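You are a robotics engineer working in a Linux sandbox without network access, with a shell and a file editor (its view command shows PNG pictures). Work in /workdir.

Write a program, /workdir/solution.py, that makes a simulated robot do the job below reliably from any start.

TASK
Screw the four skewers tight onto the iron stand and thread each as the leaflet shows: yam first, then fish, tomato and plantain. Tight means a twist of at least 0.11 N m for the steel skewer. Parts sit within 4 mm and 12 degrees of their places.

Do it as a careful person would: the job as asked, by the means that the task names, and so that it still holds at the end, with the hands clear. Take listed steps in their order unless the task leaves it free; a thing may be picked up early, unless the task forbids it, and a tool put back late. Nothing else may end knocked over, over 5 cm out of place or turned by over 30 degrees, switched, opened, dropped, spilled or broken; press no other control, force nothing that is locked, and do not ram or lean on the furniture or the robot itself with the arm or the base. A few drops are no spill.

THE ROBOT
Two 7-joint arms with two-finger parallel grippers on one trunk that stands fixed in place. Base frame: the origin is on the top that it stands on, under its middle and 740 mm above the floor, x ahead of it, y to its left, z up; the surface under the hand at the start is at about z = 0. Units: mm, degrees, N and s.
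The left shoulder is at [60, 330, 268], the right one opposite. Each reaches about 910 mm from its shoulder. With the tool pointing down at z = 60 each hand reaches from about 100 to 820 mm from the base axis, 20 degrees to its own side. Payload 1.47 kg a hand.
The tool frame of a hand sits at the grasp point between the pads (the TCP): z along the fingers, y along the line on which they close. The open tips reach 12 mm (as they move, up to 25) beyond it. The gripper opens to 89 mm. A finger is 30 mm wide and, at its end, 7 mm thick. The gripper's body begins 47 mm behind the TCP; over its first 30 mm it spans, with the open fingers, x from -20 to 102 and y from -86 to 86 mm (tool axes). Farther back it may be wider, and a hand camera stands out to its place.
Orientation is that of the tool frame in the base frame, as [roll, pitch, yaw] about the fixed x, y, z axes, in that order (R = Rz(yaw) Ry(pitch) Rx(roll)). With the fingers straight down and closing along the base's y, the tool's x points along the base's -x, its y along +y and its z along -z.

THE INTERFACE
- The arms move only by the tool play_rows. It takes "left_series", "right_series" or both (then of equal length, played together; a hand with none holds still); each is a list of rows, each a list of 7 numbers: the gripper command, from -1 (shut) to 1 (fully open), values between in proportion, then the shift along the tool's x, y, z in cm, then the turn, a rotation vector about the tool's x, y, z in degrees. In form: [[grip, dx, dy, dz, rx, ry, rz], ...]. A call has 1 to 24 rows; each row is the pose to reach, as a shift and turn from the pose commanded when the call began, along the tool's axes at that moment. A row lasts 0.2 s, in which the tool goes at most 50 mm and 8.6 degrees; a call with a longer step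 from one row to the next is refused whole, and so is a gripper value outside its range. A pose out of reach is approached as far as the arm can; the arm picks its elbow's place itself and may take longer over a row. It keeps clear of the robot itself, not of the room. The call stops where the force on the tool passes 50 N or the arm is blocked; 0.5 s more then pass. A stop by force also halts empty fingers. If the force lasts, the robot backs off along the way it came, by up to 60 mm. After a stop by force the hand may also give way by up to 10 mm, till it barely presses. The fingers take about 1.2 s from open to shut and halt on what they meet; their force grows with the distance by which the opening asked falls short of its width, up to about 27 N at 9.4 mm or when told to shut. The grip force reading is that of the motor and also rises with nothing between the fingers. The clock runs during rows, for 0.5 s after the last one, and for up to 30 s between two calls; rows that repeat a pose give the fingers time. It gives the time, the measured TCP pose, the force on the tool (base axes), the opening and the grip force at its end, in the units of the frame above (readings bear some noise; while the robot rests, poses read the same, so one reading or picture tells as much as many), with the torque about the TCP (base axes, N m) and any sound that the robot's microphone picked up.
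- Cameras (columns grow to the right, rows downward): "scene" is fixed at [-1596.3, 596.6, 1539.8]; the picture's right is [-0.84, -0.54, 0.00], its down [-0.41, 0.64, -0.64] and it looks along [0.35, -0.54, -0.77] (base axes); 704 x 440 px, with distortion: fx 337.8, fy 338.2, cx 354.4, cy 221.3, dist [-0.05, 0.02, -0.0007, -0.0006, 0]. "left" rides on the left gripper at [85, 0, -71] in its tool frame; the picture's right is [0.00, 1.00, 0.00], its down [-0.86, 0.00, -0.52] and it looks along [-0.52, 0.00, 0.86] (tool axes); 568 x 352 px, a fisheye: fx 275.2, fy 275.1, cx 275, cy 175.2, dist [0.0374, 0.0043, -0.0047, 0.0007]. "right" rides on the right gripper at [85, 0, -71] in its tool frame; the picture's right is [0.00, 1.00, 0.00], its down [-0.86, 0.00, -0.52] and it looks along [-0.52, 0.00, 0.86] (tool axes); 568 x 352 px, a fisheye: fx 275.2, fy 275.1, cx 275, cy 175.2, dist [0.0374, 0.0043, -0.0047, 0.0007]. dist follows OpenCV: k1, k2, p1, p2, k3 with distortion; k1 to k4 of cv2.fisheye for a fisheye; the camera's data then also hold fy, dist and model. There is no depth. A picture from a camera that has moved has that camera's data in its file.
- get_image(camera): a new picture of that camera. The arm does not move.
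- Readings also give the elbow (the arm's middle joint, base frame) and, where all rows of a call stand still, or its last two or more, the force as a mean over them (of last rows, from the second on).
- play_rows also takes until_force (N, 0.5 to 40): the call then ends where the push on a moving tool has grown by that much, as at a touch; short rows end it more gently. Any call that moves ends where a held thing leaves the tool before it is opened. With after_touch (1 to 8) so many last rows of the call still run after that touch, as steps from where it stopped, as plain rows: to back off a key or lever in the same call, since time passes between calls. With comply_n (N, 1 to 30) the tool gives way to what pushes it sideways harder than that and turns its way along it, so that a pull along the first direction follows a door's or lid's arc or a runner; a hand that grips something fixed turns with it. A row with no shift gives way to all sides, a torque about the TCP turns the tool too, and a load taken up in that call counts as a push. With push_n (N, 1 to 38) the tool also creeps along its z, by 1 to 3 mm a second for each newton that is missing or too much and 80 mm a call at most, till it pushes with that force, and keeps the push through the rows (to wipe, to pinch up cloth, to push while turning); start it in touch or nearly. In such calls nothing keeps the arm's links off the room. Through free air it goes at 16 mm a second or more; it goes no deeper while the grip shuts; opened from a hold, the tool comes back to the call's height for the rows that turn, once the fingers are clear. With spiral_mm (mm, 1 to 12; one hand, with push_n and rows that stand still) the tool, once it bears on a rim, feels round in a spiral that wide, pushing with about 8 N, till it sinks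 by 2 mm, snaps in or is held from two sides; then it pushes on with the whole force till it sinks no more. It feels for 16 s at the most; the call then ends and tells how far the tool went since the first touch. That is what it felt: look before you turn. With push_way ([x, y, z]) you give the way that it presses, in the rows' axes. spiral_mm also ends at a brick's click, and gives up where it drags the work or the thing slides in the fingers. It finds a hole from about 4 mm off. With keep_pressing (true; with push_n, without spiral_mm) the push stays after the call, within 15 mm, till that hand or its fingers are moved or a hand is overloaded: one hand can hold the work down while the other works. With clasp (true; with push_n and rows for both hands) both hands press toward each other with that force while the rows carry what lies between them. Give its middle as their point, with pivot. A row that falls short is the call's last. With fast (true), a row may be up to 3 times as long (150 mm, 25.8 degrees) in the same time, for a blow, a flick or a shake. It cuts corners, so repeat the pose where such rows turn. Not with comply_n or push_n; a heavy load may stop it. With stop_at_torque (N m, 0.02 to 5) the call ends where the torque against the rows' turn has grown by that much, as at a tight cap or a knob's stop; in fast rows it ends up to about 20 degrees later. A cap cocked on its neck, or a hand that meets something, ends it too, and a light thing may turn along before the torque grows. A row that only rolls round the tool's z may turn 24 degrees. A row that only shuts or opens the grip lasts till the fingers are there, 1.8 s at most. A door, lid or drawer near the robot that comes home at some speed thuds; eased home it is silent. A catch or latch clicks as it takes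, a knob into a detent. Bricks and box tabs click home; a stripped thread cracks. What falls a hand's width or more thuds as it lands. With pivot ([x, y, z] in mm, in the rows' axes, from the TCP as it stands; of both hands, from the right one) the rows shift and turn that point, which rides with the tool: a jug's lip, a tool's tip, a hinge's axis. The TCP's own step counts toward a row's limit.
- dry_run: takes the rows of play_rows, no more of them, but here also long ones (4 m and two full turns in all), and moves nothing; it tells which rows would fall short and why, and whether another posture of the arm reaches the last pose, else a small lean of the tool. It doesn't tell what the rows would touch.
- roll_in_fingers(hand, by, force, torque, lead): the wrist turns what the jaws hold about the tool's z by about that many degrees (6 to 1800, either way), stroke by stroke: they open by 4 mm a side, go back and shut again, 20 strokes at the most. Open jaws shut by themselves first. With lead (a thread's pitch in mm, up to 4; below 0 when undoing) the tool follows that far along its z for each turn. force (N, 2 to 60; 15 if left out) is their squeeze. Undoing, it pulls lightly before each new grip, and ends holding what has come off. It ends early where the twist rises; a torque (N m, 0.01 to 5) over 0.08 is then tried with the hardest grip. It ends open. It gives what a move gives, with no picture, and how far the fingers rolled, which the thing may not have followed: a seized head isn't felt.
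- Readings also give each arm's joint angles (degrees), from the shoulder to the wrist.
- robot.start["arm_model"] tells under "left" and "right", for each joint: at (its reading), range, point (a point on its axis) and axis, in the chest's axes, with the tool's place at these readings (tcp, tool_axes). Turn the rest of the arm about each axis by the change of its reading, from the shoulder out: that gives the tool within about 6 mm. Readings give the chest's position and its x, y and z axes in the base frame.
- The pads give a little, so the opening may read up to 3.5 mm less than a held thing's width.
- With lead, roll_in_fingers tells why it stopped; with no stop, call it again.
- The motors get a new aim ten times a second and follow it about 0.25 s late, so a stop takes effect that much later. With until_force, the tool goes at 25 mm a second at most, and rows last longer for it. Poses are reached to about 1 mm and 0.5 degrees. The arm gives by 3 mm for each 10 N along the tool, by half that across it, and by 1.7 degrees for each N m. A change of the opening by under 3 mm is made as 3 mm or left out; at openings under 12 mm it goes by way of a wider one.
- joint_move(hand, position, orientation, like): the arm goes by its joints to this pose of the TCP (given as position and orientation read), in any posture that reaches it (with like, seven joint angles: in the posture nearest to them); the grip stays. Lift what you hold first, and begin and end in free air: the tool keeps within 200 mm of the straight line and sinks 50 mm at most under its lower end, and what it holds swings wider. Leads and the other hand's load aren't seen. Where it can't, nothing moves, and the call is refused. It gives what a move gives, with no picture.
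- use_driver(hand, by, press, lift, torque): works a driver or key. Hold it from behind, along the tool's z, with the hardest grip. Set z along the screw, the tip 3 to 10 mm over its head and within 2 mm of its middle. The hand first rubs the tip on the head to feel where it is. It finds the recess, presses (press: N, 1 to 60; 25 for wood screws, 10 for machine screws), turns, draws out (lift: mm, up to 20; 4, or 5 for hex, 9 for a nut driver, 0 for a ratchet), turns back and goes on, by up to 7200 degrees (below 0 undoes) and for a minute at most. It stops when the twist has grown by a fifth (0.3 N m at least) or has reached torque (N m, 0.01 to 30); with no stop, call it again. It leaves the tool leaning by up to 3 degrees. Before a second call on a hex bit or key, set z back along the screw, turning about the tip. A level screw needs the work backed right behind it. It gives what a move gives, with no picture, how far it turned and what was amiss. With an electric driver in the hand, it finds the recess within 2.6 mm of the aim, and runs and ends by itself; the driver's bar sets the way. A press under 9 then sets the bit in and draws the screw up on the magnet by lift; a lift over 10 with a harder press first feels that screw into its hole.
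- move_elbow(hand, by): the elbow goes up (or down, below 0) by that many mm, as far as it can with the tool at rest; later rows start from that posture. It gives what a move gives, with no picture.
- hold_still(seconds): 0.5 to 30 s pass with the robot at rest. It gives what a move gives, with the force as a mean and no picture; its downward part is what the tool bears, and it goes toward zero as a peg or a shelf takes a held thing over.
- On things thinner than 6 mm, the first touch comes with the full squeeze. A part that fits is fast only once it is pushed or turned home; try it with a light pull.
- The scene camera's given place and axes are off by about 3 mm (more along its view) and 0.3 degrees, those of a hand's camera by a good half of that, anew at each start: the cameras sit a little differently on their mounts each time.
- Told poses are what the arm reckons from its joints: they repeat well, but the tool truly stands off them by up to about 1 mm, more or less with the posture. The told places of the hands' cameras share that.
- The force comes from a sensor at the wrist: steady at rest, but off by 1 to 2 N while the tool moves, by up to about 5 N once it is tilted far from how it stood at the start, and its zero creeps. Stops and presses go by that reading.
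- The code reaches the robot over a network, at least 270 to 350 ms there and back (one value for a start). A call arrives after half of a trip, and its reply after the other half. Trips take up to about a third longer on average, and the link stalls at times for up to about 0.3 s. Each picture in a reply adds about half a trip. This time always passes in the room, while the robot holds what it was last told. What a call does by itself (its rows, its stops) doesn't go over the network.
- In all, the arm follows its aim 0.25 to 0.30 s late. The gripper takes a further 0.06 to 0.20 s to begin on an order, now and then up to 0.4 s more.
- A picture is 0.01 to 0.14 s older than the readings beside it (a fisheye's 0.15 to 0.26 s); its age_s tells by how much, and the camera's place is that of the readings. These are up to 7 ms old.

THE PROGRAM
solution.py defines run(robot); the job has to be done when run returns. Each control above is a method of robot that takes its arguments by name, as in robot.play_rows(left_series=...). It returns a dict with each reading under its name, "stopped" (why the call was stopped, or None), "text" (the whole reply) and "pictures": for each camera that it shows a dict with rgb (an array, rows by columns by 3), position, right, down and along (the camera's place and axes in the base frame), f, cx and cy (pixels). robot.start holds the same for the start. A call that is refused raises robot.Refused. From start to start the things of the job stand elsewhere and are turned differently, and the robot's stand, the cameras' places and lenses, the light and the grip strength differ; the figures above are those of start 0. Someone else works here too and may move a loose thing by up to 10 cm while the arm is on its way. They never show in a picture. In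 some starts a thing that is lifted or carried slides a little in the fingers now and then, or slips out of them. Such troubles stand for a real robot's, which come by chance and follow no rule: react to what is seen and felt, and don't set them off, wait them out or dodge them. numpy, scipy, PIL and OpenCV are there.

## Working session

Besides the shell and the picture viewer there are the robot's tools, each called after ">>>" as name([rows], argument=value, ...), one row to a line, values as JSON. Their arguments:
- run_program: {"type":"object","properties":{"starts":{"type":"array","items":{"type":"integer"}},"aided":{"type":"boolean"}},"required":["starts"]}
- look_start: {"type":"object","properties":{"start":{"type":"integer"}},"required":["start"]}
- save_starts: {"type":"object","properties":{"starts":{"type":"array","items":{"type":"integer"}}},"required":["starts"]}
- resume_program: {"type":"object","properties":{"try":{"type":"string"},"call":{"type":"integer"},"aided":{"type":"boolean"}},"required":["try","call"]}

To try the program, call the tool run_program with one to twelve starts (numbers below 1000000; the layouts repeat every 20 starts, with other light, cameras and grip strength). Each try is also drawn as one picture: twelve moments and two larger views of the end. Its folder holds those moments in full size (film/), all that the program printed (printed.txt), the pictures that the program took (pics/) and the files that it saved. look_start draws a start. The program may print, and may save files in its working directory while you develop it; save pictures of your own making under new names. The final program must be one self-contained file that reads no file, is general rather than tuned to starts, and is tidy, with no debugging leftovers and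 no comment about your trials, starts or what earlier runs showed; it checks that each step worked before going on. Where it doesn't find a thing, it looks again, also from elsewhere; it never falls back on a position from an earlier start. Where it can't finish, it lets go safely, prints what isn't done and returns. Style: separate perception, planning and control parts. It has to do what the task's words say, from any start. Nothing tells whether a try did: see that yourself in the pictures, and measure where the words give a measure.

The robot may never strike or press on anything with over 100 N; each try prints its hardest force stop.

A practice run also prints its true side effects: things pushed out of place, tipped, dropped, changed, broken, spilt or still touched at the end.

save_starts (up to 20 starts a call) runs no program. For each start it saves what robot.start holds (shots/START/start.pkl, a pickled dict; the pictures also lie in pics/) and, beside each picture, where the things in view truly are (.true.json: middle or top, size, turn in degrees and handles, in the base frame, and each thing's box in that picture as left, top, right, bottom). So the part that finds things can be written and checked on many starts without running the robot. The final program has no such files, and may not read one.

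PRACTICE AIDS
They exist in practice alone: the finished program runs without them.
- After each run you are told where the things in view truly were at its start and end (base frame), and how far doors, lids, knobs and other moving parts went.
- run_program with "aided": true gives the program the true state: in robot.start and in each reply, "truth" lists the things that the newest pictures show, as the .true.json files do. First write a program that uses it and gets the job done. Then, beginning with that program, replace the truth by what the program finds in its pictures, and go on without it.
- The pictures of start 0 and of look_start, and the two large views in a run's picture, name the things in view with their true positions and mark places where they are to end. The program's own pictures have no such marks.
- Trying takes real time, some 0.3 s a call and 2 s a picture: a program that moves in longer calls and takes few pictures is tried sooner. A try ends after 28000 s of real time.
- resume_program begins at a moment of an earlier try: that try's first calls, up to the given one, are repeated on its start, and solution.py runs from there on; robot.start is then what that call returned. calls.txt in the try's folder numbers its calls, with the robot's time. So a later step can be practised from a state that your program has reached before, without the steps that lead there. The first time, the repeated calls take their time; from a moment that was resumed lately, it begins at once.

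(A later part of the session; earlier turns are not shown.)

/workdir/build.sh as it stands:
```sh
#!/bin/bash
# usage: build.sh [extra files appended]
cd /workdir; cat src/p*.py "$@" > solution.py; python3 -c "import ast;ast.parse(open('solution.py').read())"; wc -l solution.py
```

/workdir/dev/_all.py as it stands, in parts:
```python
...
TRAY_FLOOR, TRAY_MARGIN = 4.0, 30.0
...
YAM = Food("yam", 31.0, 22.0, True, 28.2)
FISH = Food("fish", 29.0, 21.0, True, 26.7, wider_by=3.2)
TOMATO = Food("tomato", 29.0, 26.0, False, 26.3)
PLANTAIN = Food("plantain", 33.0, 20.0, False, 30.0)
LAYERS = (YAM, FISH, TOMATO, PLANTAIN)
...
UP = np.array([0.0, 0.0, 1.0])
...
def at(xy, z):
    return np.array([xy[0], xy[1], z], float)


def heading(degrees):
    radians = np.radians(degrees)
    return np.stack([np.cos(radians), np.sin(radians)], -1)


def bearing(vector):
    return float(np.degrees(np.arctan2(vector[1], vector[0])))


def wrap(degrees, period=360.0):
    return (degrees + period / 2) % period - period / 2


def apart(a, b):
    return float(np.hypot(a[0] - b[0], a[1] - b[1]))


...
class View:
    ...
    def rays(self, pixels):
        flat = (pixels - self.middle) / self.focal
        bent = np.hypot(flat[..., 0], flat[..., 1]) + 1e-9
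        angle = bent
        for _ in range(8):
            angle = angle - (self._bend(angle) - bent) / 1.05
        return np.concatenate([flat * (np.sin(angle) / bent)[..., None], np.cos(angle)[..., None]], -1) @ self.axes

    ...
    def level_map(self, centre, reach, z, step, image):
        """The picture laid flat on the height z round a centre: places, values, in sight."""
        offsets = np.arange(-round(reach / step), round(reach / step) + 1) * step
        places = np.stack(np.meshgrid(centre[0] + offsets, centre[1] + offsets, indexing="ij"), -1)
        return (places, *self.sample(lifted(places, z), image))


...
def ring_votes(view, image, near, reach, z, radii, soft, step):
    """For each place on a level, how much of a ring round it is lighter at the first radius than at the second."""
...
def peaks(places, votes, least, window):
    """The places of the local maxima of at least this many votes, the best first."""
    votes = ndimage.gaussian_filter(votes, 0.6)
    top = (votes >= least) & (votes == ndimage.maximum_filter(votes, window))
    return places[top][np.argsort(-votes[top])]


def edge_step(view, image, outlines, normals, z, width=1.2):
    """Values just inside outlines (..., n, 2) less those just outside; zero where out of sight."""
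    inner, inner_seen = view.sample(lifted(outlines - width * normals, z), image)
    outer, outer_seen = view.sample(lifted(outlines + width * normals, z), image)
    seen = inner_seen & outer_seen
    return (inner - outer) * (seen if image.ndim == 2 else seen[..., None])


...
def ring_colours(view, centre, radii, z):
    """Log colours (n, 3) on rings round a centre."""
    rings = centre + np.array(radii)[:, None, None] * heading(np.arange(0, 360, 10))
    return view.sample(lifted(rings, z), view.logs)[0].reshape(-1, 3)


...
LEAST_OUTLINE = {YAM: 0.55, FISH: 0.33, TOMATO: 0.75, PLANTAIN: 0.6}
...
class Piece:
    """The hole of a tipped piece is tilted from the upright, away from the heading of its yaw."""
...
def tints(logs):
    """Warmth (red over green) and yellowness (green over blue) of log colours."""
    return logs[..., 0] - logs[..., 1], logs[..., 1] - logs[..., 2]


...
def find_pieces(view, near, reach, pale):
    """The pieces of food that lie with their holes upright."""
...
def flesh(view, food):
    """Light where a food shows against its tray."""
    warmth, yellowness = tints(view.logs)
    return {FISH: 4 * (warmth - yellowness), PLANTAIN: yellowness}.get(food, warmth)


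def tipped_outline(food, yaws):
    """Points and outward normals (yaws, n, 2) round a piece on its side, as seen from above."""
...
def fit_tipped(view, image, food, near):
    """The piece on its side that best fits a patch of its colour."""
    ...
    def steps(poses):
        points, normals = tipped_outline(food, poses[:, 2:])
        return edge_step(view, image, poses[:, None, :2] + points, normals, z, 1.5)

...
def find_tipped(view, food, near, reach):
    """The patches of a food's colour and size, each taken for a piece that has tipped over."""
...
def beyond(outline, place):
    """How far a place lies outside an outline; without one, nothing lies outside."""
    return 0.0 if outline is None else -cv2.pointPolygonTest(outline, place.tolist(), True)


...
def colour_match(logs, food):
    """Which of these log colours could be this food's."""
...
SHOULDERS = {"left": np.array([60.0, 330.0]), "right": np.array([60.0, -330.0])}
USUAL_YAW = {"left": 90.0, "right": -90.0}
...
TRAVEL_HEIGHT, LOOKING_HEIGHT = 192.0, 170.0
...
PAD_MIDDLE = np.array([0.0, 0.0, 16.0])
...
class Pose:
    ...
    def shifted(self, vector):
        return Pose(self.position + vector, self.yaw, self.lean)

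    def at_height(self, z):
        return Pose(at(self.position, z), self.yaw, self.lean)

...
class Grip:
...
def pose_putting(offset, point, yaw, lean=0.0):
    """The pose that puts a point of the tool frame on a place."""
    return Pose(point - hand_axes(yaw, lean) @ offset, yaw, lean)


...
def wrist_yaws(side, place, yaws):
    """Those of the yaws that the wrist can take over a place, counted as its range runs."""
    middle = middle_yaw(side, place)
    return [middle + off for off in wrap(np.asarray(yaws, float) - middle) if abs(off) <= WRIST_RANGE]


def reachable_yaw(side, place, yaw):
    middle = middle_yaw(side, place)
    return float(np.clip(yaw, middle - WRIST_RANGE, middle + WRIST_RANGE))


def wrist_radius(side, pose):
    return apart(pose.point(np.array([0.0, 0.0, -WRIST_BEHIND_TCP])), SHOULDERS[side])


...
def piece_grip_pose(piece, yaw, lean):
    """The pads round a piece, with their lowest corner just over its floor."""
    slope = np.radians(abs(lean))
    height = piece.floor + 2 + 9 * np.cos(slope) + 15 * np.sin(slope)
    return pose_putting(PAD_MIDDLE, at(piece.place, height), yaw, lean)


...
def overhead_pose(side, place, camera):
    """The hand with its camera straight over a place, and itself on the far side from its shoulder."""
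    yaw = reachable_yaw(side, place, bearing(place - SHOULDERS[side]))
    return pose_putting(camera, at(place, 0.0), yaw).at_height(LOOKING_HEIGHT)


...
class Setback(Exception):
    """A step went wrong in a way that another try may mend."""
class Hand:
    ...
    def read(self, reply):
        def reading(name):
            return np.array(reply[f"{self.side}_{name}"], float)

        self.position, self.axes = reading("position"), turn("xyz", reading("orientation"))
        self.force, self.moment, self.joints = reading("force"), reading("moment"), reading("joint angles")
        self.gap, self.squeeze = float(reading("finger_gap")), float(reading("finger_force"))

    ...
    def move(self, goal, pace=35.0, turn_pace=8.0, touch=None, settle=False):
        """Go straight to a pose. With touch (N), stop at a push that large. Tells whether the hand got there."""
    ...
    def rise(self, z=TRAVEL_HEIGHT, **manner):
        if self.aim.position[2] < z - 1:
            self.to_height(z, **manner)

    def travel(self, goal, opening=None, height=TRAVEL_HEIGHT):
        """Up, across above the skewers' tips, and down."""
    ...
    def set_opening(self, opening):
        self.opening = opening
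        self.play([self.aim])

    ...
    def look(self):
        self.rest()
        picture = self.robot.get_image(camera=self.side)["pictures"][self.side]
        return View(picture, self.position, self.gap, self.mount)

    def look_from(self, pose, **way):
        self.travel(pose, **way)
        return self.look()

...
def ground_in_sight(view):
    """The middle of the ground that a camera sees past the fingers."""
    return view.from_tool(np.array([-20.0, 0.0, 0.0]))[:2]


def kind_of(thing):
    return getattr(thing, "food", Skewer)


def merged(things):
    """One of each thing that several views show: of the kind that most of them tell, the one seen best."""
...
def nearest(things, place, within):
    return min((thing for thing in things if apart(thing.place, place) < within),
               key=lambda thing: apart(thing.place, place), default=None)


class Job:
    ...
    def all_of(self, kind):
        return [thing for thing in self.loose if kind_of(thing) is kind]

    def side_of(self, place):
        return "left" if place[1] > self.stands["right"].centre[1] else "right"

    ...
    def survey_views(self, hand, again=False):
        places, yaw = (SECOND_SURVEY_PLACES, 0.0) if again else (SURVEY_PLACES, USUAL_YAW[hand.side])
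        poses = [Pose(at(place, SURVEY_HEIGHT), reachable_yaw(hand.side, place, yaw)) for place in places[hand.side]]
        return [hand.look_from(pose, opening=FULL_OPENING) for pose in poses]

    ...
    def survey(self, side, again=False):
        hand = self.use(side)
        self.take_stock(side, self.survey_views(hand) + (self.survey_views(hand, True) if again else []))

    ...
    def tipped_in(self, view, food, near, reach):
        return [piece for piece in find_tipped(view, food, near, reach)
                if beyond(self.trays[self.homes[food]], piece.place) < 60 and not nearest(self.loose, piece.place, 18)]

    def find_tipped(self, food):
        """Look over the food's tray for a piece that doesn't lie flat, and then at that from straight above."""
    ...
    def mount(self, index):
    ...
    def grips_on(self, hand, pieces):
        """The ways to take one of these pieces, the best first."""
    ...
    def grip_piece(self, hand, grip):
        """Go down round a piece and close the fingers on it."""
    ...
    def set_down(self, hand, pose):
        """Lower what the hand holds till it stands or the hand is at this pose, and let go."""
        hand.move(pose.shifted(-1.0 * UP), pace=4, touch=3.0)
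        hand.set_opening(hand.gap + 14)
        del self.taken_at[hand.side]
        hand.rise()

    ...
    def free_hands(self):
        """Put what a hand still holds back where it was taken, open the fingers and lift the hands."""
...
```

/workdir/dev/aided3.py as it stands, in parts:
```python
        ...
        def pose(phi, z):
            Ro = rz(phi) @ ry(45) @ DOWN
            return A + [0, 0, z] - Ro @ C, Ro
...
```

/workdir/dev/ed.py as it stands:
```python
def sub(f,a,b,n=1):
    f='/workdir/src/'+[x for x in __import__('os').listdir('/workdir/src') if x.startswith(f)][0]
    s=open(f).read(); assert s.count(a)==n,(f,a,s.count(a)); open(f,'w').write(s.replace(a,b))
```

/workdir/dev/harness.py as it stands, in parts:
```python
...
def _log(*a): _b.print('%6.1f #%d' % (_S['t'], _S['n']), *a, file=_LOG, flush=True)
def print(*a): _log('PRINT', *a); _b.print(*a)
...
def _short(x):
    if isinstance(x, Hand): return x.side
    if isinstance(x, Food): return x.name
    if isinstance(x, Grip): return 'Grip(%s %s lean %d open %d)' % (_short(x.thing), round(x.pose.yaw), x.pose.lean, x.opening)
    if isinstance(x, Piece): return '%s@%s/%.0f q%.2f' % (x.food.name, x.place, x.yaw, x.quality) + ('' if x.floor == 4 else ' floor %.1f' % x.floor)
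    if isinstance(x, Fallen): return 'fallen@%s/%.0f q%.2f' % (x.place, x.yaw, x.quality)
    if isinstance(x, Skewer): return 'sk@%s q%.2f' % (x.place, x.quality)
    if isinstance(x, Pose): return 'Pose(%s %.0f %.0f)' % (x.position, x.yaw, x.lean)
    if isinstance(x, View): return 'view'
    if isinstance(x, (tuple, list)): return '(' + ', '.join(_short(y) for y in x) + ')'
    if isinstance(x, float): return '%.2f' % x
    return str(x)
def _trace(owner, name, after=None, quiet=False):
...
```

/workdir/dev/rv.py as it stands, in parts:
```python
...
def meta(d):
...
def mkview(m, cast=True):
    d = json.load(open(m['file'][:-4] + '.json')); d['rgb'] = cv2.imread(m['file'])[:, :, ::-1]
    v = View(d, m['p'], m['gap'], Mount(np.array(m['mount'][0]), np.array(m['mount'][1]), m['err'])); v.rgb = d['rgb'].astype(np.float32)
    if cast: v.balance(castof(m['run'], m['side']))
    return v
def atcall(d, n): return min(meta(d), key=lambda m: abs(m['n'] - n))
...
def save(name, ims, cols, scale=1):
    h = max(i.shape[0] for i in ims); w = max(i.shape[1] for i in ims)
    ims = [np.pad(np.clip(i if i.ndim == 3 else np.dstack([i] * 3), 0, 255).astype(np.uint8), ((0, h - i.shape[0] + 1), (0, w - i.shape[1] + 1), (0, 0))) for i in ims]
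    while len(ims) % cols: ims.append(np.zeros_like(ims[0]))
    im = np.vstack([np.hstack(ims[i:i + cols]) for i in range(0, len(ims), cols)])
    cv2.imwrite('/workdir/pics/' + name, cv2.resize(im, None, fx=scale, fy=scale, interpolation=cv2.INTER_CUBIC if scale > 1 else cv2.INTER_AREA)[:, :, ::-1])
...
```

View /workdir/pics/a.png

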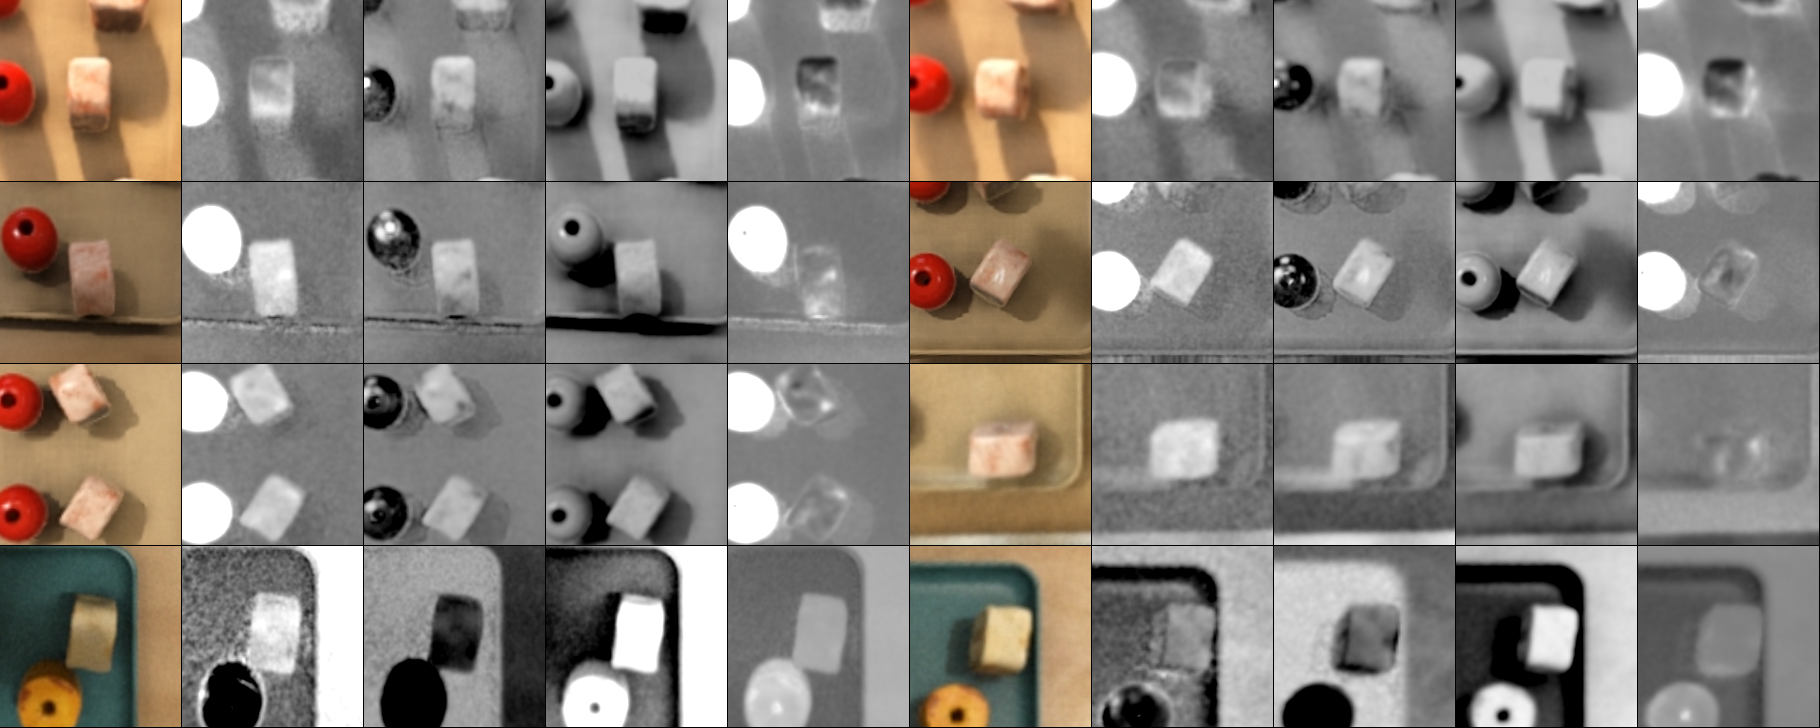

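```bash
cd /workdir; cat > /tmp/e.py <<'EOF'
from ed import sub
sub('p3', '''    pinkness: float = 0.0
    floor''', '''    pinkness: float = 0.0
    tint: tuple = ()
    floor''')
sub('p3', '''            found.append(Piece(food, centre, yaw if outline > LEAST_OUTLINE[food] else 0.0, hole + outline, pinkness))
''', '''            yaw = yaw if outline > LEAST_OUTLINE[food] else 0.0
            tint = tints(np.median(ring_colours(view, centre, [7.0, 9.0, 11.0], top), 0))
            found.append(Piece(food, centre, yaw, hole + outline, pinkness, tint))
''')
sub('p3', '''def flesh(view, food):
    """Light where a food shows against its tray."""
    warmth, yellowness = tints(view.logs)
    return {FISH: 4 * (warmth - yellowness), PLANTAIN: yellowness}.get(food, warmth)
''', '''def likeness(view, tint):
    """Light where the picture comes near a tint. The stronger the tint, the more it varies with the light."""
    warmth, yellowness = tints(view.logs)
    slack = float(0.2 * np.hypot(*tint) + 0.03)
    return -0.5 * np.log(0.3 * (warmth - float(tint[0])) ** 2 + (yellowness - float(tint[1])) ** 2 + slack ** 2)
''')
sub('p3', '''def find_tipped(view, food, near, reach):
    """The patches of a food's colour and size, each taken for a piece that has tipped over."""
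    image, z = flesh(view, food), TRAY_FLOOR + 20.0
    places, votes = ring_votes(view, image, near, reach, z, (7.0, 22.0), 0.4, 1.5)
    found = [fit_tipped(view, image, food, guess) for guess in peaks(places, votes, 0.5, 15)
             if np.mean(colour_match(ring_colours(view, guess, [3.0, 6.0, 9.0], z), food)) > 0.5]
    return [piece for piece in found if piece.quality > 0.2]
''', '''def find_tipped(view, food, tint, near, reach):
    """The patches of a food's tint and size, each taken for a piece that has tipped over."""
    image, z = likeness(view, tint), TRAY_FLOOR + 20.0
    places, votes = ring_votes(view, image, near, reach, z, (7.0, 22.0), 0.5, 1.5)
    found = [fit_tipped(view, image, food, guess) for guess in peaks(places, votes, 0.5, 15)
             if np.mean(colour_match(ring_colours(view, guess, [3.0, 6.0, 9.0], z), food)) > 0.5]
    return [piece for piece in found if piece.quality > 0.2]
''')
sub('p3', 'np.tanh(steps(poses) / 0.8)', 'np.tanh(steps(poses) / 0.6)')
sub('p6', '''        self.homes = {}
''', '''        self.first_seen = {}
''')
sub('p6', '''        self.homes = {kind_of(thing): self.side_of(thing.place) for thing in self.loose}
''', '''        self.first_seen = {food: self.all_of(food) for food in LAYERS}
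''')
sub('p6', '''    def use(self, side):''', '''    def side_with(self, food):
        return next((self.side_of(piece.place) for piece in self.first_seen[food]), "left")

    def use(self, side):''')
sub('p6', '''self.homes.get(food, "left")''', 'self.side_with(food)')
sub('p6', '''        return [piece for piece in find_tipped(view, food, near, reach)
                if beyond(self.trays[self.homes[food]], piece.place) < 60 and not nearest(self.loose, piece.place, 18)]
''', '''        tint, tray = np.median([piece.tint for piece in self.first_seen[food]], 0), self.trays[self.side_with(food)]
        return [piece for piece in find_tipped(view, food, tint, near, reach)
                if beyond(tray, piece.place) < 60 and nearest(self.loose, piece.place, 18) is None]
''')
sub('p6', '''        if food in self.homes:
            hand = self.use(self.homes[food])''', '''        if self.first_seen[food]:
            hand = self.use(self.side_with(food))''')
EOF
cd dev; PYTHONPATH=. python3 /tmp/e.py; cd ..; cat > dev/tp1.py <<'EOF'
import sys; sys.path.insert(0,'/workdir/dev')
from rv import *
import collections
NAMES = {'yam': YAM, 'fis': FISH, 'che': TOMATO, 'pla': PLANTAIN}
R = collections.defaultdict(list)
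for d in [x for a in sys.argv[1:] for x in sorted(glob.glob('/workdir/runs/' + a))]:
  first = [m for m in meta(d) if m['tag'] == 'survey_views'][:5]
  P = merged(p for m in first for v in [mkview(m)] for p in find_pieces(v, ground_in_sight(v), 220, FISH if m['side'] == 'right' else YAM) if (p.place[1] > -120) == (m['side'] == 'left') and p.quality > 1.25)
  tint = {f: np.median([p.tint for p in P if p.food is f], 0) for f in LAYERS}
  for m in meta(d):
    if m['tag'] not in ('close', 'survey_views', 'find_tipped'): continue
    T = [t for t in m['truth'] if t['name'][:3] in NAMES and 15 < (t['tilt'] or 0) < 165 and apart(t['centre'], m['p']) < 170]
    if not T: continue
    v = mkview(m)
    for t in T:
        food = NAMES[t['name'][:3]]; c = np.array(t['centre'][:2])
        tray = cv2.boxPoints(cv2.minAreaRect(np.float32([p.place for p in P if (p.place[1] > -120) == (m['side'] == 'left')])))
        F = [p for p in find_tipped(v, food, tint[food], ground_in_sight(v), 220) if beyond(tray, p.place) < 60]
        others = [np.array(k['centre'][:2]) for k in m['truth'] if k['name'][:3] in NAMES] + [p.place for p in find_pieces(v, ground_in_sight(v), 220, YAM)]
        false = [p for p in F if min(apart(p.place, o) for o in others) > 18]
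        p = nearest(F, c, 14)
        o = apart(v.place, c)
        R[d[-3:], food.name, t['tilt'], tuple(np.round(c / 4) * 4)].append((o, ('%.0f#%d:' % (o, m['n']) if o < 66 else '') + ('-' if p is None else '%.0f' % (100 * p.quality) + ('(%.1f %.0f t%.0f)' % (apart(p.place, c), wrap(p.yaw + 90 - t['yaw'], 180), p.tilt) if o < 66 else '')) + ''.join('F%.0f' % (100 * f.quality) for f in false)))
for k, r in R.items(): print(*k[:3], ' '.join(x for o, x in sorted(r)))
EOF
python3 dev/tp1.py '067_start57*' 066_start558
```

```text
570 fish 90 57#158:53(3.1 -1 t90)F39F37F34F28F30F33F30 65#131:66(2.6 -2 t90)F30F30 49F33 56F38F24F36F32F29F36F24F23 55F38F35F35F27F33F26 35F31F31F37F30 54F33F43F39F22F36F38F29 64F26F34F28F34F25 72F30F36 43F48F30F32F32 -F38F36F38F25F30F41 46F35F36 52F25F33F32F38F39F36F25F36F23F30
570 tomato 90 56#144:69(0.5 -0 t90) 63 64 64 57 58 58 55 43 47 39
570 plantain 90 41#239:- 49#251:82(1.9 -1 t90) 65 62 64 57 50 52 38
571 tomato 46 63#99:69(0.6 -77 t39) 66 52 53 49 68 50 64 54 45 49 49
571 fish 90 -F24 66 66F34F38F38 61F25 69F35F35F33F35F25 70F33 59 71 63F31F27 67 59F44F36F39F26 62
571 yam 90 69F31F23F36F37 54F32F34 49F34 53F35F36F35F34 66F32F31 54F38 52 54F42F28F20 40
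572 fish 90 35#105:53(3.9 3 t90)F37 63#117:55(4.6 6 t90)F42 56F42 67F40 52 61F24 34 54F38F30F40 60 49 52F40F40F37F42 60
572 fish 90 28#125:72(1.0 1 t90)F40 47#105:74(1.5 1 t90)F37 44F38F30F40 73 52F24 69F42 76F42 45 56 55F40F40F37F42 59 71
572 plantain 90 59#218:40(9.7 88 t90) 47 39F43 46 42 - 41F45 45 40 45
558 fish 90 44F31 44F26 47 42F28 48F33 43 47F33 44F30 46F33 47F30 46F32 43F32 41F32 42F33 41F31 41F32 42F41F35 42F36 42F35 42F39F36 42F42 42F44F36 41F33 41F42F42 41F40F33 38F42F41F37 43F43F34 29F33F31 27F34F31 35F33F30 29F32F31 33F33F29
```

```bash
cd /workdir; cat > dev/tp2.py <<'EOF'
import sys; sys.path.insert(0,'/workdir/dev')
from rv import *
ims = []
for d, n, c, food in [('067_start570',239,(319,37),PLANTAIN),('067_start570',158,(334,-401),FISH),('067_start572',105,(340,-329),FISH),('066_start558',482,(405,-380),FISH),('066_start558',586,(405,-380),FISH),('067_start571',221,(264,125),YAM)]:
    first = [m for m in meta(d) if m['tag'] == 'survey_views'][:5]
    P = merged(p for m in first for v in [mkview(m)] for p in find_pieces(v, ground_in_sight(v), 220, FISH if m['side'] == 'right' else YAM) if (p.place[1] > -120) == (m['side'] == 'left') and p.quality > 1.25)
    tint = np.median([p.tint for p in P if p.food is food], 0)
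    v = mkview(atcall(d, n)); print(d, n, tint, tints(np.median(ring_colours(v, np.array(c), [3., 6.], 30.), 0)))
    L = lambda im: v.level_map(np.array(c), 140, 28., 0.7, im)[1]
    a = L(v.rgb).copy()
    for p in find_tipped(v, food, tint, np.array(c), 130):
        pts = (p.place + tipped_outline(food, np.array([p.yaw]))[0] - c) / 0.7 + 200
        cv2.polylines(a, [pts[:, ::-1].astype(np.int32)], True, (0, 0, 255), 1); cv2.putText(a, '%.0f' % (100 * p.quality), tuple(pts[0, ::-1].astype(int)), 0, 0.5, (0, 0, 255))
    l = L(likeness(v, tint))
    ims += [a, 255 + (l - l.max()) * 130]
save('a.png', ims, 4)
EOF
python3 dev/tp2.py
```

```text
067_start570 239 [0.33 0.98] (-0.23322177, 0.07838678)
067_start570 158 [0.17 0.21] (0.22295427, 0.324759)
067_start572 105 [0.17 0.17] (0.16673756, 0.31629133)
066_start558 482 [0.16 0.15] (0.16343546, 0.30455685)
066_start558 586 [0.16 0.15] (0.14903164, 0.28684235)
067_start571 221 [0.08 0.27] (-0.377167, 0.076704025)
```

View /workdir/pics/a.png

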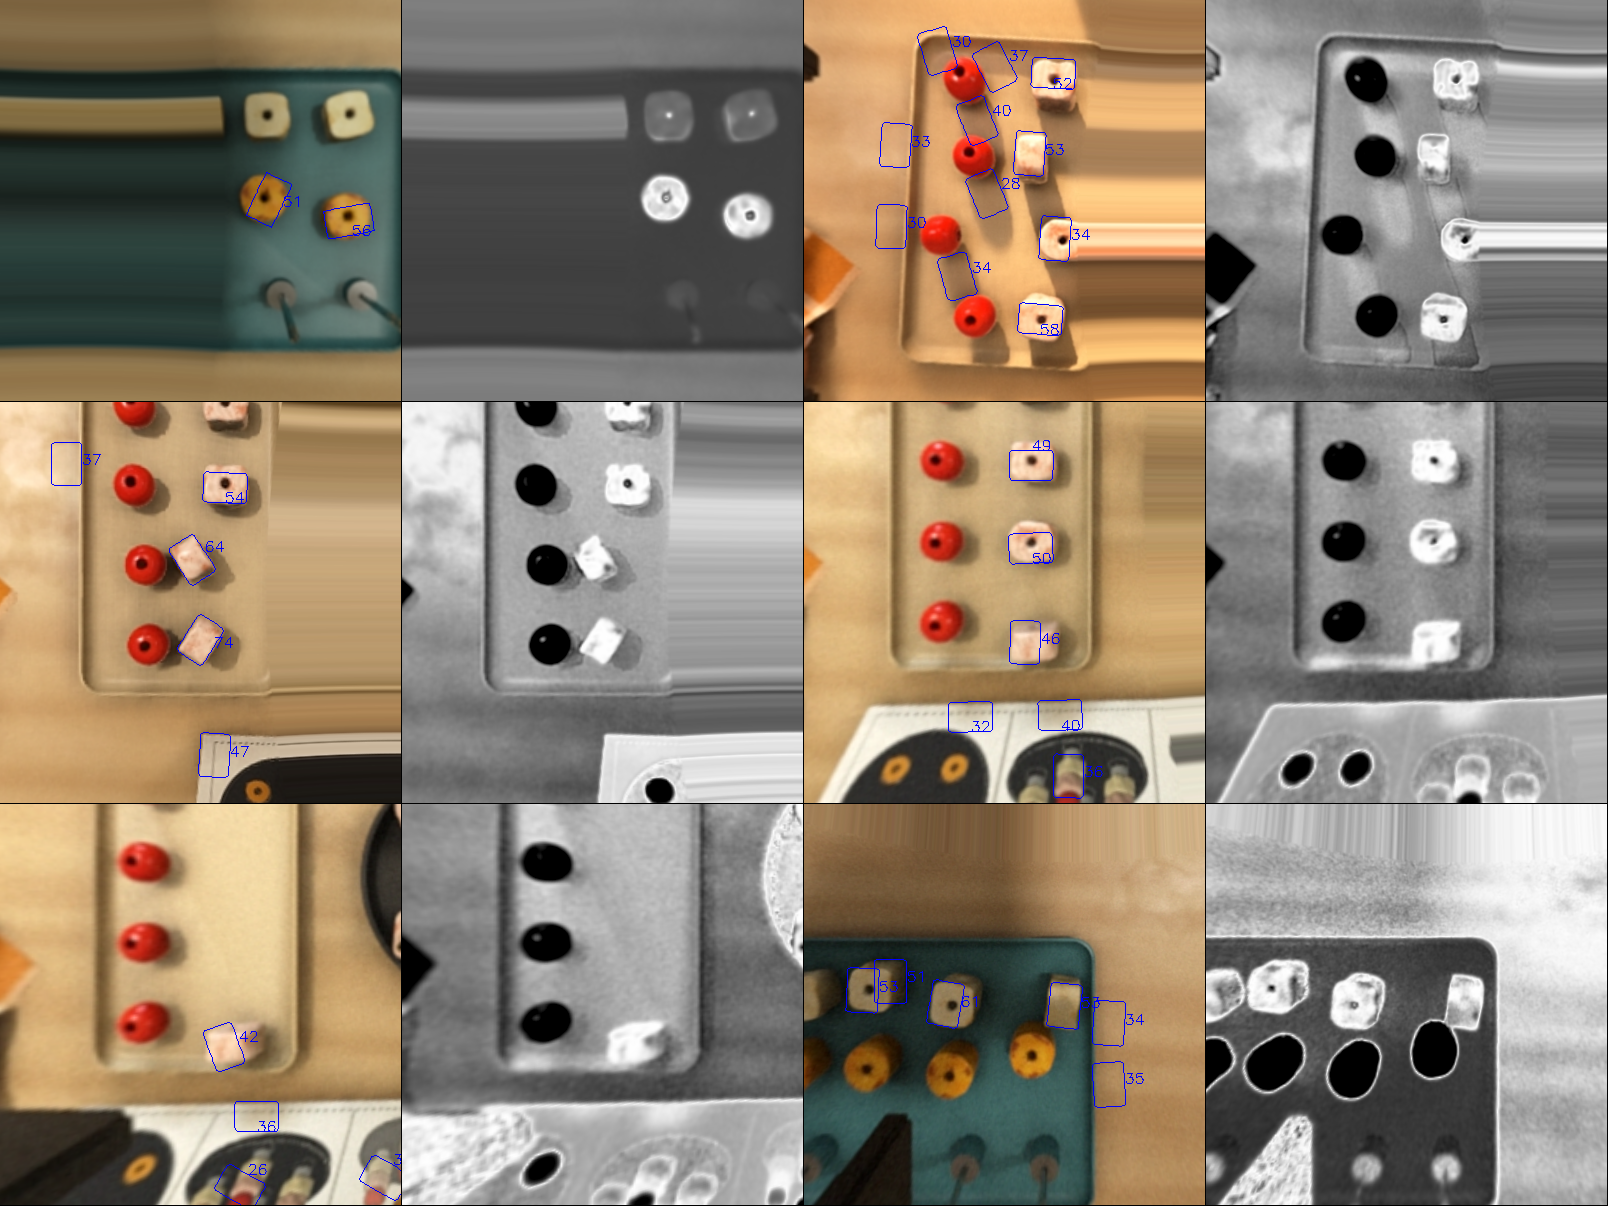

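```bash
cd /workdir; cat > /tmp/e.py <<'EOF'
from ed import sub
sub('p3', '''    warmth, yellowness = tints(view.logs)
    slack = float(0.2 * np.hypot(*tint) + 0.03)
    return -0.5 * np.log(0.3 * (warmth - float(tint[0])) ** 2 + (yellowness - float(tint[1])) ** 2 + slack ** 2)
''', '''    warmth, yellowness = tints(view.logs)
    off = np.hypot(0.55 * (warmth - tint[0]), yellowness - tint[1]) / (0.25 * np.hypot(*tint) + 0.04)
    return np.float32(1 / (1 + off ** 2))
''')
sub('p3', '''    rays = heading(np.arange(0, 360, 7.5))
    flat = food.height / 2 / np.maximum(np.abs(rays[:, 0]), 1e-6)
    round_or_long = (food.width + food.wider_by / 2) / 2 / (1.0 if food is TOMATO else np.abs(rays[:, 1]) + 1e-6)
    angles = np.arange(0, 360, 7.5) + yaws
    return np.minimum(flat, round_or_long)[:, None] * heading(angles), heading(angles)
''', '''    angles = np.arange(-41.25, 315, 7.5)
    along, across = np.abs(heading(angles)).T
    radii = np.minimum(food.height / along, (food.width + food.wider_by / 2) / (1.0 if food is TOMATO else across)) / 2
    return radii[:, None] * heading(angles + yaws), heading(angles + yaws)
''')
sub('p3', '''    def steps(poses):
        points, normals = tipped_outline(food, poses[:, 2:])
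        return edge_step(view, image, poses[:, None, :2] + points, normals, z, 1.5)

    def score(poses):
        return np.tanh(steps(poses) / 0.6).mean(1)
''', '''    def score(poses):
        points, normals = tipped_outline(food, poses[:, 2:])
        steps = edge_step(view, image, poses[:, None, :2] + points, normals, z, 1.8)
        sides = np.tanh(steps / 0.4).reshape(len(poses), 4, -1).mean(2)
        return 0.7 * sides.mean(1) + 0.3 * sides.min(1)
''')
sub('p3', '''(7.0, 22.0), 0.5, 1.5)
    found = [fit_tipped(view, image, food, guess) for guess in peaks(places, votes, 0.5, 15)''', '''(7.0, 22.0), 0.35, 1.5)
    found = [fit_tipped(view, image, food, guess) for guess in peaks(places, votes, 0.5, 15)''')
sub('p3', 'piece.quality > 0.2]', 'piece.quality > 0.15]')
EOF
cd dev; PYTHONPATH=. python3 /tmp/e.py; cd ..;python3 dev/tp1.py '067_start57*' 066_start558
```

```text
570 fish 90 57#158:43(3.5 -2 t90)F24F20F19F24F18 65#131:68(3.4 -2 t90) 48 51F29F28F29F25F20F22 44F28F22F21F16F27F19 47F18F18 50F37F41F29F24 63F29F22F22F20 77 38 -F33F34F30F22F24F25 47 54F28F33F37F34F26F26F28F23F18
570 tomato 90 56#144:78(0.8 -3 t90) 72 78 72 46 55 70 70 50 51 57
570 plantain 90 41#239:- 49#251:82(2.0 -1 t90) 57 30 58 40 38 36 32
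571 tomato 46 63#99:79(0.2 -77 t39) 81 44 68 52 79 64 61 62 50 59 62
571 fish 90 - 60 72F38F33F21 69F19 73F28F39F25F27F19 74F32F23 67 78 73F22F22 61 68F36F27F30F21 68
571 yam 90 59F20F27F28F25 42F29F26 65F28 43F32F28F28F27 68F24F29F26 74F30 72F24F23 55F39 35F26
572 fish 90 35#105:60(1.5 4 t90)F35 63#117:57(1.6 4 t90)F40 46F35 64F29 54 56F19 21 45F29F28 61 46 42F33F24F33 48
572 fish 90 28#125:69(1.2 4 t90)F29 47#105:71(1.0 2 t90)F35 41F29F28 79 65F19 68F35 75F40 54 54 53F33F24F33 65 71
572 plantain 90 59#218:29(9.7 -89 t90) 34 28 32 - - 30 37 31 27
558 fish 90 48F28 48F25 45F27 43F28 49F31 43F26 48F28 48F25 47F27 46F26 46F27 50F26 48F24 48F27 50F25 51F26 49F27F22 50F29F21 51F23 50F26F23 50F32 51F34F22 51 50F32F30 49F26 51F32F27F25 50F35F27 26F33F28 31F27F35F28 33F34F27 28F33F28 31F26F33F25
```

```bash
cd /workdir; cat > /tmp/e.py <<'EOF'
from ed import sub
sub('p4', '''def overhead_pose(side, place, camera):
    """The hand with its camera straight over a place, and itself on the far side from its shoulder."""
    yaw = reachable_yaw(side, place, bearing(place - SHOULDERS[side]))
    return pose_putting(camera, at(place, 0.0), yaw).at_height(LOOKING_HEIGHT)
''', '''def overhead_pose(side, place):
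    """The hand with its camera as nearly over a place as its field of view allows."""
    yaws = wrist_yaws(side, place, np.arange(0, 360, 30))
    return max((pose_putting(UNDER_CAMERA, at(place, 0.0), yaw) for yaw in yaws),
               key=lambda pose: min(wrist_radius(side, pose), 250.0) - abs(pose.yaw - USUAL_YAW[side]) / 3)
''')
sub('p4', 'TRAVEL_HEIGHT, LOOKING_HEIGHT = 192.0, 170.0', 'TRAVEL_HEIGHT = 192.0')
sub('p4', '''PAD_CORNER = np.array([-15.0, 0.0, 25.0])
''', '''PAD_CORNER = np.array([-15.0, 0.0, 25.0])
UNDER_CAMERA = np.array([58.0, 0.0, 160.0])
''')
sub('p6', '''        if self.first_seen[food]:
            hand = self.use(self.side_with(food))
            views = self.survey_views(hand)
            found = [piece for view in views for piece in self.tipped_in(view, food, ground_in_sight(view), 220)]
            for guess in merged(found)[:3]:
                view = hand.look_from(overhead_pose(hand.side, guess.place, hand.mount.place))
                for piece in merged(self.tipped_in(view, food, guess.place, 15)):
                    print(f"A piece of {food.name} has tipped over; laying it flat again.")
                    return piece
        self.not_confirmed.clear()
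        raise Setback(f"no loose {food.name} is in sight")
''', '''        hand = self.use(self.side_with(food))
        views = self.survey_views(hand) + self.survey_views(hand, True) if self.first_seen[food] else []
        guesses = merged(piece for view in views for piece in self.tipped_in(view, food, ground_in_sight(view), 220))
        views = {guess: hand.look_from(overhead_pose(hand.side, guess.place)) for guess in guesses[:3]}
        found = merged(piece for guess in views for piece in self.tipped_in(views[guess], food, guess.place, 15))
        if not found or found[0].quality < 0.35:
            self.not_confirmed.clear()
            raise Setback(f"no loose {food.name} is in sight")
        print(f"A piece of {food.name} has tipped over; laying it flat again.")
        return found[0]
''')
EOF
cd dev; PYTHONPATH=. python3 /tmp/e.py; cd ..; python3 - <<'EOF'
s = open('dev/harness.py').read()
s = s.replace("('' if x.floor == 4 else ' floor %.1f' % x.floor)", "('' if x.floor == 4 else ' floor %.1f' % x.floor) + (' tilt %.0f' % x.tilt if x.tilt else '')")
s += '''
def _tipped(job, *a): return 'true ' + ' '.join('%s %s yaw %.0f tilt %.0f' % (t['name'][:4], t['centre'], t['yaw'], t['tilt']) for t in _S['truth'] or [] if 10 < (t.get('tilt') or 0) and t['name'][:3] in ('yam', 'fis', 'che', 'pla'))
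_trace(Job, 'find_tipped', _tipped); _trace(Job, 'lay_flat', _tipped)
'''
open('dev/harness.py', 'w').write(s)
EOF
cat > dev/tip2.py <<'EOF'
_tl = Job.thread_layer
def _tl2(job, food):
    rng = np.random.default_rng(int(job.stands['left'].centre[0] * 1000) % 1000 + LAYERS.index(food))
    def tip():
        hand = job.use(job.side_with(food)); side = hand.side
        P = sorted(job.all_of(food), key=lambda p: -apart(p.place, SHOULDERS[side]))
        piece = P[rng.integers(2)]
        g = min([g for g in job.grips_on(hand, [piece]) if not g.pose.lean], key=lambda g: abs(g.pose.yaw - USUAL_YAW[side]))
        hand.travel(g.pose.shifted(64.0 * UP), opening=g.opening)
        job.grip_piece(hand, g)
        yaw = USUAL_YAW[side] * (0.9 if side == 'right' else 0.6)
        lean = rng.choice([46, 72]) if food is TOMATO else 68
        hand.travel(pose_putting(PAD_MIDDLE, at(piece.place, 70), yaw, lean), height=110)
        hand.move(pose_putting(PAD_MIDDLE, at(piece.place, 34 if lean < 60 else 52), yaw, lean), pace=5, touch=3)
        hand.set_opening(hand.gap + 14); del job.taken_at[side]
        hand.rise(120); hand.move(Pose(at(piece.place, 130), yaw)); hand.look()
        T = [t for t in _S['truth'] if apart(t['centre'], piece.place) < 35 and (t.get('tilt') or 0) > 20]
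        _log('TIPPED', food.name, [(t['centre'], t['tilt']) for t in T])
        if T:
            p = Piece(food, np.array(T[0]['centre'][:2]), wrap(T[0]['yaw'] + 90 - yaw, 180) + yaw if food is not TOMATO else yaw, 1.0, tilt=90.); job.loose.append(p)
            g = Grip(p, piece_grip_pose(p, p.yaw, 0.), food.width + 14, 0)
            hand.move(g.pose.shifted(64.0 * UP)); job.grip_piece(hand, g); hand.rise(70)
            goal = Pose(at(piece.place + rng.uniform(-12, 12, 2), g.pose.position[2]), reachable_yaw(side, piece.place, USUAL_YAW[side] + rng.uniform(-90, 90)))
            hand.move(goal.shifted(40 * UP)); job.set_down(hand, goal)
    try: tip()
    except Setback as s: _log('HOOK', s); job.free_hands()
    job.survey(job.side_with(food))
    _tl(job, food)
Job.thread_layer = _tl2
EOF
./build.sh dev/harness.py dev/tip2.py
```

```text
1974 solution.py
```

>>> run_program(starts=[573,574,575,576], aided=true)

```text
start 573: the program ran to its end; ended at 2228 s after 1274 calls; force stops 0; side effects: none; picture: runs/068_start573/film.png
truly, at the start (base frame, mm): iron skewer stand middle [363.0, -196.0, 13.0], turned 8.0 degrees; yam chunk middle [260.0, 150.0, 15.0], turned -89.0 degrees; fish chunk middle [251.0, -362.0, 15.0], turned -91.0 degrees; cherry tomato middle [250.0, -428.0, 17.0], turned -91.0 degrees; plantain chunk middle [324.0, 150.0, 14.0], turned -89.0 degrees; yam chunk middle [260.0, 92.0, 15.0], turned -89.0 degrees; fish chunk middle [309.0, -363.0, 15.0], turned -91.0 degrees; cherry tomato middle [308.0, -429.0, 17.0], turned -91.0 degrees; plantain chunk middle [324.0, 92.0, 14.0], turned -89.0 degrees; yam chunk middle [261.0, 34.0, 15.0], turned -89.0 degrees; fish chunk middle [367.0, -364.0, 15.0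], turned -91.0 degrees; cherry tomato middle [366.0, -430.0, 17.0], turned -91.0 degrees; plantain chunk middle [325.0, 34.0, 14.0], turned -89.0 degrees; yam chunk middle [262.0, -24.0, 15.0], turned -89.0 degrees; fish chunk middle [425.0, -365.0, 15.0], turned -91.0 degrees; cherry tomato middle [424.0, -431.0, 17.0], turned -91.0 degrees
truly, at the end (base frame, mm): iron skewer stand middle [362.0, -196.0, 13.0], turned 8.0 degrees; yam chunk middle [319.0, -163.0, 43.0], turned -82.0 degrees; fish chunk middle [318.0, -162.0, 65.0], turned -80.0 degrees; cherry tomato middle [319.0, -162.0, 88.0], turned -85.0 degrees; plantain chunk middle [395.0, -152.0, 110.0], turned -82.0 degrees; yam chunk middle [407.0, -230.0, 43.0], turned -81.0 degrees; fish chunk middle [328.0, -240.0, 65.0], turned -81.0 degrees; plantain chunk middle [319.0, -163.0, 110.0], turned -78.0 degrees; yam chunk middle [329.0, -239.0, 43.0], turned -81.0 degrees; fish chunk middle [406.0, -230.0, 65.0], turned -81.0 degrees; cherry tomato middle [328.0, -240.0, 88.0], turned -83.0 degrees; plantain chunk middle [405.0, -230.0, 110.0], turned 87.0 degrees; yam chunk middle [396.0, -152.0, 43.0], turned 98.0 degrees; fish chunk middle [396.0, -152.0, 65.0], turned 98.0 degrees; cherry tomato middle [395.0, -152.0, 88.0], turned 139.0 degrees; plantain chunk middle [329.0, -240.0, 110.0], turned -82.0 degrees
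A piece of yam has tipped over; laying it flat again.
A piece of fish has tipped over; laying it flat again.
A piece of tomato has tipped over; laying it flat again.
A part is no longer where it was seen; looking for it again.
A piece of tomato has tipped over; laying it flat again.
A part is no longer where it was seen; looking for it again.
A piece of tomato has tipped over; laying it flat again.
Done. The skewers took 0.25, 0.20, 0.24, 0.22 N m.

start 574: the program ran to its end; ended at 1592 s after 904 calls; force stops 0; side effects: none; picture: runs/068_start574/film.png
truly, at the start (base frame, mm): iron skewer stand middle [361.0, -190.0, 13.0], turned -94.0 degrees; yam chunk middle [250.0, 146.0, 15.0], turned -86.0 degrees; fish chunk middle [247.0, -363.0, 15.0], turned -94.0 degrees; cherry tomato middle [242.0, -429.0, 17.0], turned -94.0 degrees; plantain chunk middle [313.0, 150.0, 14.0], turned -86.0 degrees; yam chunk middle [253.0, 88.0, 15.0], turned -86.0 degrees; fish chunk middle [305.0, -368.0, 15.0], turned -94.0 degrees; cherry tomato middle [300.0, -433.0, 17.0], turned -94.0 degrees; plantain chunk middle [317.0, 92.0, 14.0], turned -86.0 degrees; yam chunk middle [257.0, 30.0, 15.0], turned -86.0 degrees; fish chunk middle [363.0, -372.0, 15.0], turned -94.0 degrees; cherry tomato middle [358.0, -438.0, 17.0], turned -94.0 degrees; plantain chunk middle [321.0, 34.0, 14.0], turned -86.0 degrees; yam chunk middle [261.0, -28.0, 15.0], turned -86.0 degrees; fish chunk middle [420.0, -376.0, 15.0], turned -94.0 degrees; cherry tomato middle [415.0, -442.0, 17.0], turned -94.0 degrees
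truly, at the end (base frame, mm): iron skewer stand middle [361.0, -190.0, 13.0], turned -94.0 degrees; yam chunk middle [325.0, -149.0, 43.0], turned -95.0 degrees; fish chunk middle [325.0, -149.0, 65.0], turned -95.0 degrees; cherry tomato middle [404.0, -153.0, 88.0], turned -99.0 degrees; plantain chunk middle [320.0, -226.0, 110.0], turned -89.0 degrees; yam chunk middle [398.0, -231.0, 43.0], turned -90.0 degrees; fish chunk middle [398.0, -231.0, 65.0], turned -96.0 degrees; cherry tomato middle [325.0, -148.0, 88.0], turned -99.0 degrees; plantain chunk middle [404.0, -153.0, 110.0], turned -89.0 degrees; yam chunk middle [403.0, -154.0, 43.0], turned 88.0 degrees; fish chunk middle [403.0, -153.0, 65.0], turned 88.0 degrees; plantain chunk middle [325.0, -149.0, 110.0], turned -105.0 degrees; yam chunk middle [320.0, -225.0, 43.0], turned -89.0 degrees; fish chunk middle [320.0, -226.0, 65.0], turned -96.0 degrees; cherry tomato middle [321.0, -226.0, 88.0], turned -98.0 degrees; plantain chunk middle [398.0, -231.0, 110.0], turned -60.0 degrees
A piece of yam has tipped over; laying it flat again.
A piece of fish has tipped over; laying it flat again.
A part is no longer where it was seen; looking for it again.
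Done. The skewers took 0.29, 0.25, 0.32, 0.28 N m.

start 575: the program ran to its end; ended at 1901 s after 1132 calls; force stops 0; side effects: none; picture: runs/068_start575/film.png
truly, at the start (base frame, mm): iron skewer stand middle [326.0, -195.0, 13.0], turned -85.0 degrees; yam chunk middle [259.0, 152.0, 15.0], turned -90.0 degrees; fish chunk middle [248.0, -362.0, 15.0], turned -90.0 degrees; cherry tomato middle [248.0, -428.0, 17.0], turned -90.0 degrees; plantain chunk middle [323.0, 152.0, 14.0], turned -90.0 degrees; yam chunk middle [259.0, 94.0, 15.0], turned -90.0 degrees; fish chunk middle [306.0, -362.0, 15.0], turned -90.0 degrees; cherry tomato middle [306.0, -428.0, 17.0], turned -90.0 degrees; plantain chunk middle [323.0, 94.0, 14.0], turned -90.0 degrees; yam chunk middle [259.0, 36.0, 15.0], turned -90.0 degrees; fish chunk middle [364.0, -362.0, 15.0], turned -90.0 degrees; cherry tomato middle [364.0, -428.0, 17.0], turned -90.0 degrees; plantain chunk middle [323.0, 36.0, 14.0], turned -90.0 degrees; yam chunk middle [259.0, -22.0, 15.0], turned -90.0 degrees; fish chunk middle [422.0, -362.0, 15.0], turned -90.0 degrees; cherry tomato middle [422.0, -428.0, 17.0], turned -90.0 degrees
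truly, at the end (base frame, mm): iron skewer stand middle [325.0, -195.0, 13.0], turned -85.0 degrees; yam chunk middle [284.0, -159.0, 43.0], turned -80.0 degrees; fish chunk middle [283.0, -159.0, 65.0], turned 94.0 degrees; cherry tomato middle [361.0, -153.0, 88.0], turned -85.0 degrees; plantain chunk middle [284.0, -159.0, 110.0], turned -85.0 degrees; yam chunk middle [368.0, -230.0, 43.0], turned -80.0 degrees; fish chunk middle [368.0, -230.0, 65.0], turned -80.0 degrees; cherry tomato middle [284.0, -160.0, 88.0], turned -85.0 degrees; plantain chunk middle [367.0, -231.0, 110.0], turned -85.0 degrees; yam chunk middle [290.0, -236.0, 43.0], turned -87.0 degrees; fish chunk middle [362.0, -153.0, 65.0], turned 94.0 degrees; plantain chunk middle [289.0, -237.0, 110.0], turned -84.0 degrees; yam chunk middle [362.0, -153.0, 43.0], turned 95.0 degrees; fish chunk middle [290.0, -237.0, 65.0], turned -81.0 degrees; cherry tomato middle [290.0, -238.0, 88.0], turned -65.0 degrees; plantain chunk middle [361.0, -153.0, 110.0], turned 16.0 degrees
A piece of yam has tipped over; laying it flat again.
Setback: the fingers closed on no fish.
Setback: the fingers met something on their way down to the fish.
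A piece of fish has tipped over; laying it flat again.
A piece of plantain has tipped over; laying it flat again.
Done. The skewers took 0.22, 0.22, 0.24, 0.22 N m.

start 576: the program ran to its end; ended at 2101 s after 1240 calls; force stops 0; side effects: none; picture: runs/068_start576/film.png
truly, at the start (base frame, mm): iron skewer stand middle [304.0, -191.0, 13.0], turned -82.0 degrees; yam chunk middle [259.0, 152.0, 15.0], turned -90.0 degrees; fish chunk middle [248.0, -362.0, 15.0], turned -90.0 degrees; cherry tomato middle [248.0, -428.0, 17.0], turned -90.0 degrees; plantain chunk middle [323.0, 152.0, 14.0], turned -90.0 degrees; yam chunk middle [259.0, 94.0, 15.0], turned -90.0 degrees; fish chunk middle [306.0, -362.0, 15.0], turned -90.0 degrees; cherry tomato middle [306.0, -428.0, 17.0], turned -90.0 degrees; plantain chunk middle [323.0, 94.0, 14.0], turned -90.0 degrees; yam chunk middle [259.0, 36.0, 15.0], turned -90.0 degrees; fish chunk middle [364.0, -362.0, 15.0], turned -90.0 degrees; cherry tomato middle [364.0, -428.0, 17.0], turned -90.0 degrees; plantain chunk middle [323.0, 36.0, 14.0], turned -90.0 degrees; yam chunk middle [259.0, -22.0, 15.0], turned -90.0 degrees; fish chunk middle [422.0, -362.0, 15.0], turned -90.0 degrees; cherry tomato middle [422.0, -428.0, 17.0], turned -90.0 degrees
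truly, at the end (base frame, mm): iron skewer stand middle [304.0, -191.0, 13.0], turned -82.0 degrees; yam chunk middle [260.0, -158.0, 43.0], turned -83.0 degrees; fish chunk middle [260.0, -157.0, 65.0], turned -83.0 degrees; cherry tomato middle [337.0, -147.0, 88.0], turned -81.0 degrees; plantain chunk middle [348.0, -223.0, 110.0], turned -82.0 degrees; yam chunk middle [348.0, -224.0, 43.0], turned -81.0 degrees; fish chunk middle [349.0, -224.0, 65.0], turned -86.0 degrees; plantain chunk middle [271.0, -236.0, 110.0], turned -82.0 degrees; fish chunk middle [272.0, -235.0, 65.0], turned -81.0 degrees; plantain chunk middle [343.0, 61.0, 20.0], turned -25.0 degrees; yam chunk middle [272.0, -235.0, 43.0], turned -82.0 degrees; fish chunk middle [337.0, -147.0, 65.0], turned 90.0 degrees; plantain chunk middle [260.0, -158.0, 110.0], turned -50.0 degrees; steel skewer middle [348.0, -224.0, 78.0], turned -90.0 degrees; steel skewer middle [271.0, -235.0, 78.0], turned -90.0 degrees; beige tray middle [336.0, -395.0, 7.0], turned -90.0 degrees
A part is no longer where it was seen; looking for it again.
A piece of yam has tipped over; laying it flat again.
A piece of fish has tipped over; laying it flat again.
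Setback: no loose plantain is in sight.
Setback: no loose plantain is in sight.
Setback: no loose plantain is in sight.
Setback: no loose plantain is in sight.
Setback: no loose plantain is in sight.
Not done: skewer 4 lacks plantain.
```

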